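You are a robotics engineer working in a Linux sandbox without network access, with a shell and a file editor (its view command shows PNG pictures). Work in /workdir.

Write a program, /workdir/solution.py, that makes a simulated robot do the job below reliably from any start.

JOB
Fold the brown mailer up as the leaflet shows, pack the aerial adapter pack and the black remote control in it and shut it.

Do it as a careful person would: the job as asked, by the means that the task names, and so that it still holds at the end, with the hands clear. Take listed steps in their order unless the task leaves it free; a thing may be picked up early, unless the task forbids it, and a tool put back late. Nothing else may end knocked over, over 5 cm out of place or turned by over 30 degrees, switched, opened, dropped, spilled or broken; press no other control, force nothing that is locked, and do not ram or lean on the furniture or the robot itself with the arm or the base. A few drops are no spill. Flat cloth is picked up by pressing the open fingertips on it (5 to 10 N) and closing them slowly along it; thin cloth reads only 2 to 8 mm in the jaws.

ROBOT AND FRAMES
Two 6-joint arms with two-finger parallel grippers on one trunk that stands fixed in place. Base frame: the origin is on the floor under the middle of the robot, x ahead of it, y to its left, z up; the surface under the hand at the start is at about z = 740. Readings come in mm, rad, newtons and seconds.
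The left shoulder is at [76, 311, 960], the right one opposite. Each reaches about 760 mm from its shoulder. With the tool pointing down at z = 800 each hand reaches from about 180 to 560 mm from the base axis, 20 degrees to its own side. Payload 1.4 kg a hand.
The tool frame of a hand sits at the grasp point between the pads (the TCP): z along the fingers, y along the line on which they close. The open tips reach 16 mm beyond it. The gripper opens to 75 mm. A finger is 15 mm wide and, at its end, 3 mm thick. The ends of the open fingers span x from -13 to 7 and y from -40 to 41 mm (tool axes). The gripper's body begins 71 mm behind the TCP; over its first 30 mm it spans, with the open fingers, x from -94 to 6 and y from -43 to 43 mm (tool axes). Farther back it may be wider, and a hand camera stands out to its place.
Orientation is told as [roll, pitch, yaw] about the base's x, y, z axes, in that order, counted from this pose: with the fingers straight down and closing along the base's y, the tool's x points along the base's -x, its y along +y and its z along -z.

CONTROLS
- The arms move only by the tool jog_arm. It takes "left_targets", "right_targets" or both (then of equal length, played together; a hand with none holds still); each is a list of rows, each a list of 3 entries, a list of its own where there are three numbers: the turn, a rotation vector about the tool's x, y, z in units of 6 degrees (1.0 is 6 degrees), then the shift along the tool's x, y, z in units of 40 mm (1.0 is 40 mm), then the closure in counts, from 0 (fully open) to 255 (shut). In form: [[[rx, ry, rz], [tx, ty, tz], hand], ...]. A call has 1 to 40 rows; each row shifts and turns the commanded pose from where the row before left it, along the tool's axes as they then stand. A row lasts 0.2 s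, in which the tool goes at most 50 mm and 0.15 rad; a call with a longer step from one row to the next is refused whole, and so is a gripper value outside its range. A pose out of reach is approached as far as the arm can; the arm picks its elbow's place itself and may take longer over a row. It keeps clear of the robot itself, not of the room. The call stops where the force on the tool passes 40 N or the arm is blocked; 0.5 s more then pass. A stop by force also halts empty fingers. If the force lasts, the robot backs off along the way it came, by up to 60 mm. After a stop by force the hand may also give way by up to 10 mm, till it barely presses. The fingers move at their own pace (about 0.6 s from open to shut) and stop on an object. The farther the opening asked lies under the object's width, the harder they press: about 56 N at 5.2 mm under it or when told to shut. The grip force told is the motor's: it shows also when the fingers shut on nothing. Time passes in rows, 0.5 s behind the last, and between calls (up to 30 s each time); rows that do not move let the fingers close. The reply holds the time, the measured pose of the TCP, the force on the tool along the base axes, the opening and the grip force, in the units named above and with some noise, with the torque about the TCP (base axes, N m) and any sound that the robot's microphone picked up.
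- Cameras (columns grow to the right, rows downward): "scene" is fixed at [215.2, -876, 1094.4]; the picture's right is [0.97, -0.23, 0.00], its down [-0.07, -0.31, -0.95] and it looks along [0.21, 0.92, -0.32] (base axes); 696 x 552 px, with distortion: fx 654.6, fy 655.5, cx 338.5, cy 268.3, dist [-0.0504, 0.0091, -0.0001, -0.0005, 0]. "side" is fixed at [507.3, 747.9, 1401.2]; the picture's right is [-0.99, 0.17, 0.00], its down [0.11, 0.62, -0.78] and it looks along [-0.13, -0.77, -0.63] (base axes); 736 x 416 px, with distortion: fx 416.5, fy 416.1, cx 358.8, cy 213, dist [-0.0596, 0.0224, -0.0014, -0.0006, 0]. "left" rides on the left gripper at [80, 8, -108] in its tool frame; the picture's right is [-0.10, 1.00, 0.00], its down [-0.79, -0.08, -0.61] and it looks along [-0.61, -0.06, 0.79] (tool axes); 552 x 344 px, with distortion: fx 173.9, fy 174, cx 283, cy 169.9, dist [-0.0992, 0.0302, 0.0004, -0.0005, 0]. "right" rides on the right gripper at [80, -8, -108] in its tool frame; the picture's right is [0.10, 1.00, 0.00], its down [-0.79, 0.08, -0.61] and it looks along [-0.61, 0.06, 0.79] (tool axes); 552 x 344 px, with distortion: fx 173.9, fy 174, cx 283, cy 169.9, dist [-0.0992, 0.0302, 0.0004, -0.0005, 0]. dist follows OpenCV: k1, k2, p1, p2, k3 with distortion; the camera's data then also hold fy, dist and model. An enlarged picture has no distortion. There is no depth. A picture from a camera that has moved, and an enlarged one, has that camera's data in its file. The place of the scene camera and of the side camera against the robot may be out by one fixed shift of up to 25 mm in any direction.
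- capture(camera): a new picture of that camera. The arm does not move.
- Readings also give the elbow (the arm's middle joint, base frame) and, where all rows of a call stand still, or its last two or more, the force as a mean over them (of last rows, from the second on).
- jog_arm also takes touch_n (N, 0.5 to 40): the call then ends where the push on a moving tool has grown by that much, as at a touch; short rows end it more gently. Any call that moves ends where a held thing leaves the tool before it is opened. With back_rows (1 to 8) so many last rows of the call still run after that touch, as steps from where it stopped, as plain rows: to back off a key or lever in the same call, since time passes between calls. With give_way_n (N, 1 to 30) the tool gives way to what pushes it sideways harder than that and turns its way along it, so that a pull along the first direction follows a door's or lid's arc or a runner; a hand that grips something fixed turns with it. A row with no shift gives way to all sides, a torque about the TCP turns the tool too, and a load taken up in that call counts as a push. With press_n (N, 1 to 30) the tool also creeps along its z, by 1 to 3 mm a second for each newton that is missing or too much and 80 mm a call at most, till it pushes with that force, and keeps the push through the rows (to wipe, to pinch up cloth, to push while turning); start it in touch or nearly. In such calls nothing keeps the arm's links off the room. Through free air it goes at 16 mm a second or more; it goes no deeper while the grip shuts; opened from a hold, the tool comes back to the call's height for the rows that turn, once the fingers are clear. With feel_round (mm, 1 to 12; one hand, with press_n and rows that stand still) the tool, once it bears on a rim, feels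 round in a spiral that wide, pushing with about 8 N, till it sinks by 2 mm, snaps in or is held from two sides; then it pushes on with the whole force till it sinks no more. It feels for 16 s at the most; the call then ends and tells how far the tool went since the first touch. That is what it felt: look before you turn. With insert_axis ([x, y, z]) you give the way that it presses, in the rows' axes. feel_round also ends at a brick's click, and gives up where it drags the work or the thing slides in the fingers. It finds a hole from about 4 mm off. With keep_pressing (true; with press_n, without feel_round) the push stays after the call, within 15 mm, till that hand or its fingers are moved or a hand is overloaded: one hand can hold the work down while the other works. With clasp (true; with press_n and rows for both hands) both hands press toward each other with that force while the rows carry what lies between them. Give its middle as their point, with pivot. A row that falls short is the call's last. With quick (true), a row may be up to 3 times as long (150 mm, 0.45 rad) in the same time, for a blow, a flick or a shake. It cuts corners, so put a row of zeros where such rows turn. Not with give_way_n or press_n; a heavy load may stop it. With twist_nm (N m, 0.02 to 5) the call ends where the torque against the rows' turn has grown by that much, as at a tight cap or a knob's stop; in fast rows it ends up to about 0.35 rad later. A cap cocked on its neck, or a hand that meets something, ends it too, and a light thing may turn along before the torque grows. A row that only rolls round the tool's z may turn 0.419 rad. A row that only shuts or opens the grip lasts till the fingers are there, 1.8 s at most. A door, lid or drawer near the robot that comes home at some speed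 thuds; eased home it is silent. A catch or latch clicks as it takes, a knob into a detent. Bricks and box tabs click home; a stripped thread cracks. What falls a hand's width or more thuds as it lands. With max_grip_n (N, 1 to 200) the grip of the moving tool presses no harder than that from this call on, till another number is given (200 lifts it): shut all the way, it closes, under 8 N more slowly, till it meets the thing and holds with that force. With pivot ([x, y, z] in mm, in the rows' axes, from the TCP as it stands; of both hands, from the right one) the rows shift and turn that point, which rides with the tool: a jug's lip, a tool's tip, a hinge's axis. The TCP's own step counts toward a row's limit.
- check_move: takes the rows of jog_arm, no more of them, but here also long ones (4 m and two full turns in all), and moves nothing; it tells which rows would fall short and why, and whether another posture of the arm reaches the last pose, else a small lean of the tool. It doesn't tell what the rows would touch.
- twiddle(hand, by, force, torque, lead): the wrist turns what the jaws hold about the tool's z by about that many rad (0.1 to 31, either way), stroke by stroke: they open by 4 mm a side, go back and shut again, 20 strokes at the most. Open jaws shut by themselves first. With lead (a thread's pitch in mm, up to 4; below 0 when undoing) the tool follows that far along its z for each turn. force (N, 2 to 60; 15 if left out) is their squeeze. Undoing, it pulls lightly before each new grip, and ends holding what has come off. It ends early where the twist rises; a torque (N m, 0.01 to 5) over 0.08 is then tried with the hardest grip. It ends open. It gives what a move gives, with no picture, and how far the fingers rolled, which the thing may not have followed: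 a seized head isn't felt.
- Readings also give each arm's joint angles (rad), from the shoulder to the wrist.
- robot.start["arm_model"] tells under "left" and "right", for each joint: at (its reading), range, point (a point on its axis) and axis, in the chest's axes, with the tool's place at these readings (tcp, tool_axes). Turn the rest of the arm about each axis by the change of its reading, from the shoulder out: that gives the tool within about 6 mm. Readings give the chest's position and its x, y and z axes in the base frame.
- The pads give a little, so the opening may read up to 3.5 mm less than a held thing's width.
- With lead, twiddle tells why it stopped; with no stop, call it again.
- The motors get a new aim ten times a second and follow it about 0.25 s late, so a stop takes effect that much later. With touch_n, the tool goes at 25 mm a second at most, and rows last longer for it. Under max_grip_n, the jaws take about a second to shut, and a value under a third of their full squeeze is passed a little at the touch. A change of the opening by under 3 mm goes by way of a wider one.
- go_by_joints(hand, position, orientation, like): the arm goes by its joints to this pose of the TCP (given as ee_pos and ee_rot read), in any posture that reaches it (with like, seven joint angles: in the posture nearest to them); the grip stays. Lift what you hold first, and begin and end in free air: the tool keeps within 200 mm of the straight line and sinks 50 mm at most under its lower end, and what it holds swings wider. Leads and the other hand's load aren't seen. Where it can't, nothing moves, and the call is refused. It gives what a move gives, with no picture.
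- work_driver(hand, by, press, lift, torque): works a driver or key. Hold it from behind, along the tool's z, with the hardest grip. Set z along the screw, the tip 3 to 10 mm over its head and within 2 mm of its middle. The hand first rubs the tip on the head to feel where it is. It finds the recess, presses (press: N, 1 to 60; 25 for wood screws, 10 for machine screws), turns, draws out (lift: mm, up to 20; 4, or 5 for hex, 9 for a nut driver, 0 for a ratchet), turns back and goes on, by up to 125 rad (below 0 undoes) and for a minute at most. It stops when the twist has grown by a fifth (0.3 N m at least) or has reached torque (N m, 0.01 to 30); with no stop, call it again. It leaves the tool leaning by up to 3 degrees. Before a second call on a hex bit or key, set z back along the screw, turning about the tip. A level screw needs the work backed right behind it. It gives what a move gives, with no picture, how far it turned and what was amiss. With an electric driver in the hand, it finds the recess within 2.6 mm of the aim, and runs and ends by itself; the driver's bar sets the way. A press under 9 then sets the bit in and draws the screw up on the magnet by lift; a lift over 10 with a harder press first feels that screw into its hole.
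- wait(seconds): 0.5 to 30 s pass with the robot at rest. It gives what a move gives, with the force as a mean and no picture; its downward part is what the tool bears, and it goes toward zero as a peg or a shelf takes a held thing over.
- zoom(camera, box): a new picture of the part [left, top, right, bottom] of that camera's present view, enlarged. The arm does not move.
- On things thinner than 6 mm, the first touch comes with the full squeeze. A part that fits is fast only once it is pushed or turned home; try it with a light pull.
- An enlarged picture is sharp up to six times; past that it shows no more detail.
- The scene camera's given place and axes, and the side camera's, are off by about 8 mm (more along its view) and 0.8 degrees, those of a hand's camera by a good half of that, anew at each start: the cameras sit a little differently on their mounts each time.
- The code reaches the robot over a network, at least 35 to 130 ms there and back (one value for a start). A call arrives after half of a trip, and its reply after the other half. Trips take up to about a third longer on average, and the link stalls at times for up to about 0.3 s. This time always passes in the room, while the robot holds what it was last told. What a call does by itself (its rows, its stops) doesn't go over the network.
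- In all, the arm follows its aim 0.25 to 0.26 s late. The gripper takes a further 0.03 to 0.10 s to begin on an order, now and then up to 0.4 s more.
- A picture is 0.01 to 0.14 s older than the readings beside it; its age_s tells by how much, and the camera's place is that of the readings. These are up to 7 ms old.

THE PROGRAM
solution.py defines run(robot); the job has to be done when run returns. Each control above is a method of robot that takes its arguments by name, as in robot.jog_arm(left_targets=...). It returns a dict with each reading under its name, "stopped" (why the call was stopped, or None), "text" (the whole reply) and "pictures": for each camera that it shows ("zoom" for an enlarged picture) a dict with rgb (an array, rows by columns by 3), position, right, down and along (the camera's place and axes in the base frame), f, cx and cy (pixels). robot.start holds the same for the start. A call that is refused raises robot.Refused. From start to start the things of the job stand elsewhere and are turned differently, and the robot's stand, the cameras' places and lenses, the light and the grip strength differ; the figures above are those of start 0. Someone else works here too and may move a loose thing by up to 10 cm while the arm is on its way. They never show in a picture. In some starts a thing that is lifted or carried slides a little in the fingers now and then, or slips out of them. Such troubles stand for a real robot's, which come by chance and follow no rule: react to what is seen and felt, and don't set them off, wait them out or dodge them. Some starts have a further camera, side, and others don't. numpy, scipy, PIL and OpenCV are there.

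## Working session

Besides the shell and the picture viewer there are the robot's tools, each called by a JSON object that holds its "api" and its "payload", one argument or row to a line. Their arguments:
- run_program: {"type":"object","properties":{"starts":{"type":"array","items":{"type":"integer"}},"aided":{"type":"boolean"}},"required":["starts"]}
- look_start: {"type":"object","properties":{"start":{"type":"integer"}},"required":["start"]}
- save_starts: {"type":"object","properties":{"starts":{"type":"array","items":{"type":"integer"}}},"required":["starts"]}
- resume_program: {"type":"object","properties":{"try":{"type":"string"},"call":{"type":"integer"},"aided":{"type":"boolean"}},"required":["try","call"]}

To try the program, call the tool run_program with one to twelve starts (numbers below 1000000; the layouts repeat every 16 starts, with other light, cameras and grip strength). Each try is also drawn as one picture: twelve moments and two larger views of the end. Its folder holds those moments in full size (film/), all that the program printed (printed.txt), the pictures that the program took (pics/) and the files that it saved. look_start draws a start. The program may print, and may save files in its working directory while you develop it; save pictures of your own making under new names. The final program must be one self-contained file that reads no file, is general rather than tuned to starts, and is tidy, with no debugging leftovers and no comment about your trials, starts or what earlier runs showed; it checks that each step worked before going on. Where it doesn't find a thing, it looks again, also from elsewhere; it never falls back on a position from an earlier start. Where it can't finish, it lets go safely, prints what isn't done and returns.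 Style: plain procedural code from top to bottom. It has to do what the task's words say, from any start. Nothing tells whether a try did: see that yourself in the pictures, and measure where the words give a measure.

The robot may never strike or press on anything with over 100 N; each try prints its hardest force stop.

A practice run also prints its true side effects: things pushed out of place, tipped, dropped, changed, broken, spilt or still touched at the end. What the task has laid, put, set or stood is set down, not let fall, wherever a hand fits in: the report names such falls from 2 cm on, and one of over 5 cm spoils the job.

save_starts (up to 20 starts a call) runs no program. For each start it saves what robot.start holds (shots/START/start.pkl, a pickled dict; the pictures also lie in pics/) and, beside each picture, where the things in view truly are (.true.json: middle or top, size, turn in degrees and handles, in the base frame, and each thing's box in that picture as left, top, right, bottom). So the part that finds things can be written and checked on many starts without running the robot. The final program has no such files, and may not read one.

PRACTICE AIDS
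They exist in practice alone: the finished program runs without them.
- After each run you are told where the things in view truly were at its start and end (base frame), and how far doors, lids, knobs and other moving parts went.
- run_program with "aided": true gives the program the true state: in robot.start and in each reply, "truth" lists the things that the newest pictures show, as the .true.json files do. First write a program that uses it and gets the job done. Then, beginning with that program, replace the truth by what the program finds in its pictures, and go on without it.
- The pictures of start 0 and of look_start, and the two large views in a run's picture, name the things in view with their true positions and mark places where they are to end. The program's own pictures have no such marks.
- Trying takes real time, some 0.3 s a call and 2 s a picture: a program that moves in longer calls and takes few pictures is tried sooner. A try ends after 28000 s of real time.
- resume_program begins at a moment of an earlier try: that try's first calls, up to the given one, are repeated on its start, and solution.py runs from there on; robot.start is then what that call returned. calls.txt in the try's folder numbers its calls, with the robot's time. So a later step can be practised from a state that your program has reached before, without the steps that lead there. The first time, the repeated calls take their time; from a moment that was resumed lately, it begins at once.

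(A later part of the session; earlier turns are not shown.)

```bash
cd /workdir && ls && ls runs | tail -8 && wc -l src/*.py w/*.py
```

```text
__pycache__
pics
runs
shots
solution.py
src
start0
w
033_start15
034_start15
035_start15
036_start15
037_start15
038_start15
039_start15
041_start15
  183 src/a_geom.py
  134 src/b_motion.py
  381 src/c_vision.py
  106 src/d_steps.py
   72 src/e_fold.py
   55 w/cal1.py
   25 w/cal2.py
   96 w/col.py
   71 w/dev.py
   18 w/e1.py
    6 w/e10.py
   23 w/e11.py
   28 w/e2.py
   26 w/e3.py
   11 w/e4.py
    6 w/e5.py
    7 w/e6.py
   15 w/e7.py
   20 w/e8.py
   17 w/e9.py
   28 w/grip.py
   50 w/mock.py
   15 w/mont.py
   19 w/reach.py
   15 w/rect.py
   21 w/t1.py
    9 w/t10.py
   29 w/t2.py
   24 w/t3.py
   20 w/t4.py
   11 w/t5.py
    8 w/t6.py
   17 w/t7.py
   41 w/t8.py
   25 w/t9.py
   15 w/top.py
 1647 total
```

```bash
cd /workdir && cat src/a_geom.py src/b_motion.py
```

```text
import numpy as np
import cv2
from scipy.optimize import least_squares
from scipy.spatial.transform import Rotation

# ---------------------------------------------------------------- frames

HANDS = ("left", "right")
SIDE = {"left": 1, "right": -1}
OTHER = {"left": "right", "right": "left"}
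TABLE = 740.0
DOWN = np.diag([-1.0, 1.0, -1.0])


def vec(*a):
    return np.array(a, float)


def unit(v):
    v = np.asarray(v, float)
    return v / np.linalg.norm(v)


def rot(rv):
    return cv2.Rodrigues(np.asarray(rv, float))[0]


def rotvec(R):
    return Rotation.from_matrix(R).as_rotvec()


def rot_z(deg):
    return rot([0, 0, np.radians(deg)])


def frame(R=np.eye(3), p=(0, 0, 0)):
    T = np.eye(4)
    T[:3, :3] = R
    T[:3, 3] = p
    return T


def inv(T):
    return frame(T[:3, :3].T, -T[:3, :3].T @ T[:3, 3])


def apply(T, P):
    return np.asarray(P, float) @ T[:3, :3].T + T[:3, 3]


def turn_about(point, axis, rad):
    R = rot(np.asarray(axis, float) * rad)
    return frame(R, point - R @ point)


def twist(x):
    return frame(rot(x[3:6]), x[:3])


def blend(A, B, t):
    R = A[:3, :3] @ rot(t * rotvec(A[:3, :3].T @ B[:3, :3]))
    return frame(R, A[:3, 3] + t * (B[:3, 3] - A[:3, 3]))


def gap(A, B):
    return np.linalg.norm(A[:3, 3] - B[:3, 3]), np.linalg.norm(rotvec(A[:3, :3].T @ B[:3, :3]))


def yaw_of(T):
    return np.degrees(np.arctan2(T[1, 0], T[0, 0]))


def wrap(deg):
    return (deg + 180.0) % 360.0 - 180.0


# ---------------------------------------------------------------- the mailer
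# Its frame: u along the floor's long side, v from the front wall to the lid, w up from the table.

CARD = 3.0


def mirrored(half):
    return half + [(-u, v) for u, v in half[::-1]]


def make_panels():
    """name: (parent, a point on the crease, the crease's axis, outline in the flat blank)"""
    notch = [(11.2, -119.4), (9.7, -113.8), (5.6, -109.7), (0.1, -108.4)]
    tuck = [(77.2, 229), (77.2, 263.5), (75.2, 272.4), (70.3, 279.2), (63.3, 283.7), (55, 285.3)]
    panels = {
        "floor": (None, None, None, mirrored([(93.3, -56.5), (93.3, 56.5)])),
        "front": ("floor", (0, -56.5), (-1, 0), mirrored([(90.2, -56.5), (90.2, -119.4)] + notch)),
        "back": ("floor", (0, 56.5), (1, 0), mirrored([(90.2, 56.5), (90.2, 119.4)])),
        "lid": ("back", (0, 119.4), (1, 0), mirrored([(82, 119.4), (82, 229)])),
        "tuck": ("lid", (0, 229), (1, 0), mirrored(tuck)),
    }
    ear = [(90.2, 59.8), (138.7, 59.8), (142.3, 63.6), (142.3, 101.6), (117.7, 115.3), (90.2, 117.2)]
    outer = [(93.3, 56.3), (99.3, 57.8), (156.3, 57.8)]
    inner = [(163.2, 53.6), (223.5, 50.7), (223.5, 40.6), (226.5, 38.6), (226.5, 20.8), (223.5, 18.8)]
    wing = [(82, 122), (90.2, 123.2), (100, 127.4), (109.2, 134.2), (117.8, 143), (135.2, 168.2),
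            (135.2, 203), (82, 222)]
    for s, tag in ((1, "+"), (-1, "-")):
        def side(points):
            return [(s * u, v) for u, v in points]

        def both(points):
            return side(points + [(u, -v) for u, v in points[::-1]])
        axis = (0, -s)
        panels["front ear" + tag] = ("front", (s * 90.0, 0), axis, side([(u, -v) for u, v in ear]))
        panels["back ear" + tag] = ("back", (s * 90.0, 0), axis, side(ear))
        panels["outer" + tag] = ("floor", (s * 93.3, 0), axis, both(outer))
        panels["top" + tag] = ("outer" + tag, (s * 156.3, 0), axis, both([(156.3, 53.8), (163.2, 53.6)]))
        panels["inner" + tag] = ("top" + tag, (s * 163.2, 0), axis, both(inner))
        panels["wing" + tag] = ("lid", (s * 82.0, 0), axis, side(wing))
    return panels


PANELS = make_panels()
SLOTS = [[(s * 84.6, t * 18.0), (s * 89.2, t * 18.0), (s * 89.2, t * 41.7), (s * 84.6, t * 41.7)]
         for s in (1, -1) for t in (1, -1)]


def panel_frames(angles):
    """Where each panel is, in the mailer's frame, with the creases at these angles (degrees)."""
    out = {}
    for name, (parent, point, axis, _) in PANELS.items():
        if parent is None:
            out[name] = np.eye(4)
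        else:
            hinge = turn_about(vec(*point, CARD / 2), vec(*axis, 0), np.radians(angles.get(name, 0.0)))
            out[name] = out[parent] @ hinge
    return out


# ---------------------------------------------------------------- the arms

JOINTS = [0, 1, 3, 4, 5, 6]


def arm_chain(start, hand):
    m = start["arm_model"][hand]
    chest = vec(0, 0, 960.0)
    return {"at": np.array(m["at"])[JOINTS], "range": np.array(m["range"])[JOINTS],
            "point": np.array(m["point"])[JOINTS] + chest,
            "axis": np.array([unit(m["axis"][j]) for j in JOINTS]),
            "tool": frame(Rotation.from_matrix(np.array(m["tool_axes"]).T).as_matrix(), m["tcp"] + chest)}


def forward(chain, q):
    """The tool's pose, and the joints' points and axes, at the joint angles q."""
    T = np.eye(4)
    points, axes = [], []
    for j in range(6):
        points.append(T[:3, :3] @ chain["point"][j] + T[:3, 3])
        axes.append(T[:3, :3] @ chain["axis"][j])
        T = T @ turn_about(chain["point"][j], chain["axis"][j], q[j] - chain["at"][j])
    return T @ chain["tool"], np.array(points), np.array(axes)


def inverse(chain, goal, q, limited=True):
    """Joint angles near q for the pose, and by how much (mm) they miss it."""
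    q = np.array(q, float)
    for _ in range(60):
        T, points, axes = forward(chain, q)
        e = np.r_[goal[:3, 3] - T[:3, 3], 200 * rotvec(goal[:3, :3] @ T[:3, :3].T)]
        if np.linalg.norm(e) < 0.02:
            break
        J = np.vstack([np.cross(axes, T[:3, 3] - points).T, 200 * axes.T])
        step = np.linalg.solve(J.T @ J + 20 * np.eye(6), J.T @ e)
        q += step * min(1.0, 0.4 / np.abs(step).max())
        if limited:
            q = np.clip(q, chain["range"][:, 0], chain["range"][:, 1])
    return q, np.linalg.norm(e)


def read_pose(reply, hand):
    R = Rotation.from_euler("xyz", reply[hand + "_ee_rot"]).as_matrix() @ DOWN
    return frame(R, reply[hand + "_ee_pos"])


def read_joints(reply, hand):
    return np.array(reply[hand + "_joint angles"])[JOINTS]

# ---------------------------------------------------------------- moving
# Poses are true ones unless they are called aims: an aim is what the arm has to be told, and would read.


class Trouble(Exception):
    """A step did not work and the job cannot go on."""


S = {}


def begin(robot):
    S.clear()
    S.update(sightings=[], places=[], robot=robot, last=robot.start, aim={}, grip={}, chain={}, error={}, usual={}, q={})
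    for hand in HANDS:
        S["chain"][hand] = arm_chain(robot.start, hand)
        S["aim"][hand] = read_pose(robot.start, hand)
        S["q"][hand] = read_joints(robot.start, hand)
        S["grip"][hand] = 0
        S["error"][hand] = np.zeros(15)
        S["usual"][hand] = inverse(S["chain"][hand], own_side(hand, 350, 150, 800), S["q"][hand])[0]


def true_pose(hand, q, e):
    """The tool's pose at the joint readings q. The errors e: joints, camera mount, the arm's stand."""
    return frame(p=e[12:15]) @ forward(S["chain"][hand], q + e[:6])[0]


def where(hand):
    q = read_joints(S["last"], hand)
    return true_pose(hand, q, S["error"][hand]) @ inv(forward(S["chain"][hand], q)[0]) @ read_pose(S["last"], hand)


def aimed(hand):
    q = inverse(S["chain"][hand], S["aim"][hand], S["q"][hand], limited=False)[0]
    return true_pose(hand, q, S["error"][hand])


def joints_for(hand, T, q):
    e = S["error"][hand]
    goal = frame(p=-e[12:15]) @ T
    q, miss = inverse(S["chain"][hand], goal, q + e[:6], limited=False)
    q = q - e[:6]
    low, high = S["chain"][hand]["range"].T
    return q, miss + 200 * np.abs(q - np.clip(q, low, high)).max()


def aims_for(hand, poses):
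    q, out = S["q"][hand], []
    for T in poses:
        q, miss = joints_for(hand, T, q)
        if miss > 3:
            raise Trouble(f"the {hand} hand does not reach {np.round(T[:3, 3])}")
        out.append(forward(S["chain"][hand], q)[0])
    return out


STIFFNESS = vec(70, 70, 56, 9.2, 9.5, 9.2) * 1000


def pressing(hand, T, force):
    """The pose to ask of the soft arm so that it stands at T with its fingertips exerting this force (N)."""
    q = joints_for(hand, T, S["q"][hand])[0]
    P, points, axes = forward(S["chain"][hand], q)
    torque = np.cross(axes, apply(P, (0, 0, 16)) - points) @ np.asarray(force, float)
    return true_pose(hand, q + torque / STIFFNESS, S["error"][hand])


def counts(opening):
    return int(np.clip(round(255 * (1 - opening / 75.0)), 0, 255))


def row_between(A, B, grip):
    D = inv(A) @ B
    return [(rotvec(D[:3, :3]) / np.radians(6)).tolist(), (D[:3, 3] / 40).tolist(), int(grip)]


def send(aims, grips=None, **options):
    """Plays lists of aims (one a row) on one hand or both. Returns why it ended early, or None."""
    n = max(len(a) for a in aims.values())
    for first in range(0, n, 40):
        rows = {}
        for hand, poses in aims.items():
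            rows[hand + "_targets"] = []
            for i in range(first, min(n, first + 40)):
                to = poses[min(i, len(poses) - 1)]
                if grips and hand in grips:
                    S["grip"][hand] = grips[hand][min(i, len(grips[hand]) - 1)]
                rows[hand + "_targets"].append(row_between(S["aim"][hand], to, S["grip"][hand]))
                S["aim"][hand] = to
        reply = S["last"] = S["robot"].jog_arm(**rows, **options)
        why = reply["stopped"]
        S.setdefault("log", []).append(({h: list(a[first:first + 40]) for h, a in aims.items()}, {k: v for k, v in reply.items() if k not in ("truth", "pictures")}))
        for hand in aims:
            S["q"][hand] = read_joints(reply, hand)
            short = [v for k, v in reply.items() if k.startswith(hand + " hand out of reach")]
            if reply["stopped"] or short:
                S["aim"][hand] = read_pose(reply, hand)
                why = why or short[0]
        if why:
            return why
    return None


def pieces(A, B, mm, rad):
    d, a = gap(A, B)
    return max(1, int(np.ceil(max(d / mm, a / rad))))


def move(paths, mm=40.0, rad=0.13, opening=None, rest=0, **options):
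    """Takes hands through lists of poses on straight lines, at `mm` a row, in step with each other."""
    at = {hand: aimed(hand) for hand in paths}
    poses = {hand: [] for hand in paths}
    for i in range(max(len(p) for p in paths.values())):
        to = {hand: p[min(i, len(p) - 1)] for hand, p in paths.items()}
        n = max(pieces(at[hand], to[hand], mm, rad) for hand in paths)
        for hand in paths:
            poses[hand] += [blend(at[hand], to[hand], (j + 1) / n) for j in range(n)]
        at = to
    aims = {hand: aims_for(hand, poses[hand] + rest * poses[hand][-1:]) for hand in paths}
    return send(aims, {hand: [counts(w)] for hand, w in (opening or {}).items()}, **options)


def tool(p, yaw=0.0, lean=0.0, toward=0.0):
    """A tool pose: fin toward `yaw`, the fingers leaning by `lean` so that they point toward `toward`."""
    t = np.radians(toward)
    return frame(rot(np.radians(lean) * vec(np.sin(t), -np.cos(t), 0)) @ rot_z(yaw) @ DOWN, p)


def own_side(hand, x, out, z, yaw=0.0, lean=0.0, toward=90.0):
    """A pose on the hand's own side; its angles count from straight ahead toward the other hand."""
    s = SIDE[hand]
    return tool((x, s * out, z), -s * yaw, lean, -s * toward)
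```

```bash
cd /workdir && cat src/e_fold.py w/dev.py w/e10.py w/build.sh w/logs.sh w/out.sh
```

```text
# ---------------------------------------------------------------- folding
# Places and directions are in the mailer's frame here, mirrored in u while S["flip"] is -1.


def tip(p, yaw, lean, toward, opening=0):
    """The tool's pose with its fingertips at p; with an opening, the one that lies away from `toward`."""
    if S["flip"] < 0:
        p, yaw, toward = (-p[0], p[1], p[2]), 180 - yaw, 180 - toward
    R = tool((0, 0, 0), yaw, lean, toward)[:3, :3]
    return S["box"] @ frame(R, p - R @ vec(0, -np.sign(R[:, 1] @ rot_z(toward)[:, 0]) * opening / 2, 16))


def pushing(hand, T, force):
    return pressing(hand, T, S["box"][:3, :3] @ (vec(S["flip"], 1, 1) * force))


def pinned(hand, u, v, yaw, lean, toward, force=(0, 0, -9)):
    """The poses by which a shut hand comes down on the card and holds it."""
    T = tip((u, v, CARD + 2), yaw, lean, toward)
    return [frame(p=(0, 0, 25)) @ T, T, pushing(hand, T, force)]


def on_flap(hinge, out, r, angle, off=0.0):
    """The point r from a crease, `off` behind the flap that lay toward `out` and is turned up by `angle`."""
    a, d = np.radians(angle), rot_z(out)[:, 0]
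    return vec(*hinge, CARD / 2) + d * (r * np.cos(a) + off * np.sin(a)) + vec(0, 0, r * np.sin(a) - off * np.cos(a))


def edge_lift(hand, panel, spot, out, yaw, angle, push, bend, follow=1.0):
    """The poses by which a finger's pad takes a flat panel up by its edge, which faces `out` at `spot`, and those
    by which it lets go. It pushes against the edge with `push` N; `bend` N across the panel make its crease give."""
    n = rot_z(out)[:, 0]

    def turned(a):
        return turn_about(vec(*PANELS[panel][1], CARD / 2), vec(*PANELS[panel][2], 0), np.radians(a))

    def at(a, off, up=0.0):
        return tip(apply(turned(a), vec(*spot, CARD / 2 + up) + off * n), yaw, 5 - a * follow, out + 180, 62)

    def bearing(a, inward, up):
        return pushing(hand, at(a, -1), turned(a)[:3, :3] @ (vec(0, 0, up) - inward * n))
    path = [at(0, 14, 18), at(0, 12, -8), at(0, -10, -8), bearing(0, push / 2, -6), bearing(0, push, -6)]
    path += [bearing(angle * t, push, min(bend + 2, 20 * t)) for t in (0.03, 0.08, 0.15, 0.25, 0.4, 0.6, 0.8, 1.0)]
    return path, [at(angle - 3, 8), at(angle - 8, 25)]


def fold_back_wall(folder, holder):
    lift, leave = edge_lift(folder, "lid", (-98, 216.3), 110, 20, 29, 11, 2)
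    hold = pinned(holder, -52, 95, 0, 48, 90, (-1, 3, -24))
    must(move({holder: [frame(p=(0, 0, 30)) @ hold[0]], folder: [frame(p=(0, 0, 30)) @ lift[0]]}, opening={holder: 0, folder: 62}))
    must(move({holder: hold}, mm=20))
    must(move({folder: lift[:5]}, mm=10)); note("push")
    must(move({folder: lift[5:]}, mm=8)); note("up")
    must(move({folder: leave + [tip((-60, 310, 90), 0, 10, -90)]}, mm=25))
    away, hold = hold[1::-1], pinned(holder, -15, -28, 0, 58, 90, (0, 1, -22))
    must(move({holder: away + hold, folder: [tip((0, 320, 70), 0, 30, -90), tip((0, 320, 40), 0, 55, -90), tip((0, 305, 10), 0, 55, -90)]}, mm=20, opening={folder: 0}))
    note("held")
    under = [(272, 10, 55), (252, 36, 72), (212, 74, 82), (172, 60, 82), (152, 48, 82), (140, 68, 80), (120, 88, 80), (100, 60, 80)]
    for v, w, lean in under:
        must(move({folder: [tip((0, v, w), 0, lean, -90)]}, mm=15));note('u')

    def push(a):
        T = tip(on_flap((0, 56.5), 90, 45, a, 4), 0, np.interp(a, (45, 90, 130, 172), (78, 70, 45, 18)), -90)
        return pushing(folder, T, on_flap((0, 0), 90, 0, a, -3) - (0, 0, CARD / 2))
    for a in (60, 80, 100, 120, 135, 150, 162, 174):
        must(move({folder: [push(a)]}, mm=12));note(str(a))
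    snap()
    must(move({folder: [push(a) for a in range(160, 79, -16)] + [tip((0, 150, 70), 0, 60, -90)]}, mm=15))
    note("back"); snap()
    must(move({holder: hold[1::-1] + [tip((0, -100, 100), 0, 30, 90)]}, mm=20))
    note("done")

# ---- dev helpers
import pickle, time, os
np.set_printoptions(precision=1, suppress=True, linewidth=200)
SHORT={'front wall':'front','back wall':'back','lid':'lid','tuck flap':'tuck'}
for a_,b_ in (('right','+'),('left','-')):
    SHORT.update({a_+' front ear':'front ear'+b_,a_+' back ear':'back ear'+b_,a_+' outer wall':'outer'+b_,a_+' wall top':'top'+b_,a_+' inner wall':'inner'+b_,a_+' lid wing':'wing'+b_})
def t_angles(r=None):
    r=r or S['last']
    return {SHORT[t['name'][13:]]:t['now'] for t in r.get('truth',[]) if 'now' in t}
def t_box(r=None):
    r=r or S['last']
    for t in r.get('truth',[]):
        if t['name']=='brown mailer': return frame(rot_z(t['yaw']),[t['centre'][0],t['centre'][1],740]),t
    return None,None
def snap(cam="scene",r=190,c=(0,20,40)):
    p=S['robot'].start['pictures'].get(cam) or pickle.load(open('/workdir/shots/%d/start.pkl'%(int(os.getcwd().split('start')[-1])%16 if 'start' in os.getcwd() else 15),'rb'))['pictures'][cam]
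    x=project(p,apply(inv(camera_pose(p))@S['box'],[c]))[0]
    d=np.linalg.norm(apply(S['box'],c)-p['position']);k=r*p['f']/d
    H,W=p['rgb'].shape[:2]
    b=[int(max(0,x[0]-k)),int(max(0,x[1]-k*H/W)),int(min(W,x[0]+k)),int(min(H,x[1]+k*H/W))]
    return S['robot'].zoom(camera=cam,box=b)['pictures']['zoom']
class Counted:
    def __init__(s,robot,n=0): s.r=robot;s.n=n;s.start=robot.start;s.Refused=robot.Refused
    def __getattr__(s,k):
        def f(**a):
            s.n+=1
            return getattr(s.r,k)(**a)
        return f
def mark(name):
    pickle.dump(({k:v for k,v in S.items() if k!='robot'},S['robot'].n,S['robot'].start),open(f'mark_{name}.pkl','wb'))
    say(f'MARK {name} call {S["robot"].n}')
def restore(robot,run,name,resync=False):
    import glob
    d,n,start=pickle.load(open(glob.glob(f'/workdir/runs/{run}*/mark_{name}.pkl')[0],'rb'))
    S.clear();S.update(d);S['robot']=Counted(robot,n);S['robot'].start=start
    S['last']=robot.start if 'left_ee_pos' in robot.start else S['robot'].wait(seconds=0.5)
    if resync:
        for h in HANDS: S['aim'][h]=read_pose(S['last'],h);S['q'][h]=read_joints(S['last'],h)
    return S['robot']
LOG=[]
def note(t,want=None):
    r=S['last'];B=S['box'];o=f"{t} t={r['time_s']:.0f}"
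    if r['stopped']:o+=' STOP '+str(r['stopped'])[:90]
    for k,v in r.items():
        if 'out of reach' in k or 'sound' in k or 'hear' in k: o+=f' [{k[:25]}: {v}]'
    for h in HANDS:
        w=inv(B)@where(h)
        o+=f" {h[0].upper()}{np.round(apply(w,(0,0,16))).astype(int)}F{np.round(np.array(r[h+'_wrist_force'])@B[:3,:3]).astype(int)}w{r[h+'_width']:.0f}".replace('  ',' ').replace('[ ','[')
    b,t=t_box()
    if t:
        D=inv(B)@b
        o+=f" off{D[0,3]:.0f},{D[1,3]:.0f},{yaw_of(D):.0f},z{t['centre'][2]-741:.0f},t{t.get('tilt')} "+' '.join(f"{k.replace(' ear','E')}={v:.0f}" for k,v in sorted(t_angles().items()) if abs(v)>2.5)
    if want is not None: D=inv(want)@B;o+=f" vs wanted {D[0,3]:.0f},{D[1,3]:.0f},{yaw_of(D):.0f}"
    say(o)
def say(*a):
    with open('log.txt','a') as f: print(*a,file=f)
def run(robot):
    import traceback
    try: main(robot)
    except Exception as e:
        say(traceback.format_exc()[-700:])
        try: note('fail');snap()
        except Exception: pass
    pickle.dump(S.get('log'),open('moves.pkl','wb'))
def close_up(hand,P,k=40):
    """zoom of the hand's camera on the base-frame point P"""
    if 'cam' not in S: S['cam']={}
    if hand not in S['cam']: S['cam'][hand]={a:b for a,b in look(hand).items() if a in('f','fy','cx','cy','dist','mount')}
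    p=dict(S['cam'][hand],hand=hand,q=read_joints(S['last'],hand));x=project(p,apply(inv(camera_at(p,S['error'][hand])),[P]))[0]
    return S['robot'].zoom(camera=hand,box=[int(max(0,x[0]-k)),int(max(0,x[1]-k*.62)),int(min(552,x[0]+k)),int(min(344,x[1]+k*.62))])
def main(robot):
    robot=restore(robot,'020','sv',True);S['flip']=1
    L,R=HANDS
    S['box']=S['box']@frame(rot_z(1))
    robot.capture(camera='side')
    fold_back_wall(L,R);mark('back')
#!/bin/bash
# usage: build.sh main.py   -> solution.py = src/[a-y]_*.py + main
cd /workdir; cat src/[a-y]_*.py "$@" > solution.py; python3 -m py_compile solution.py && echo built
#!/bin/bash
n=$(ls -d /workdir/runs/* | tail -1 | sed 's/.*runs\///; s/_.*//')
for d in /workdir/runs/${1:-$n}_*; do echo "== $d"; cat $d/log.txt | cut -c1-${2:-230}; done
#!/bin/bash
# usage: out.sh [cols] [W] [glob]: montage of the newest run
d=$(ls -d /workdir/runs/* | tail -1); cd $d; date; echo $d
python3 /workdir/w/mont.py ${1:-3} ${2:-500} $(ls pics/${3:-*zoom.png})
```

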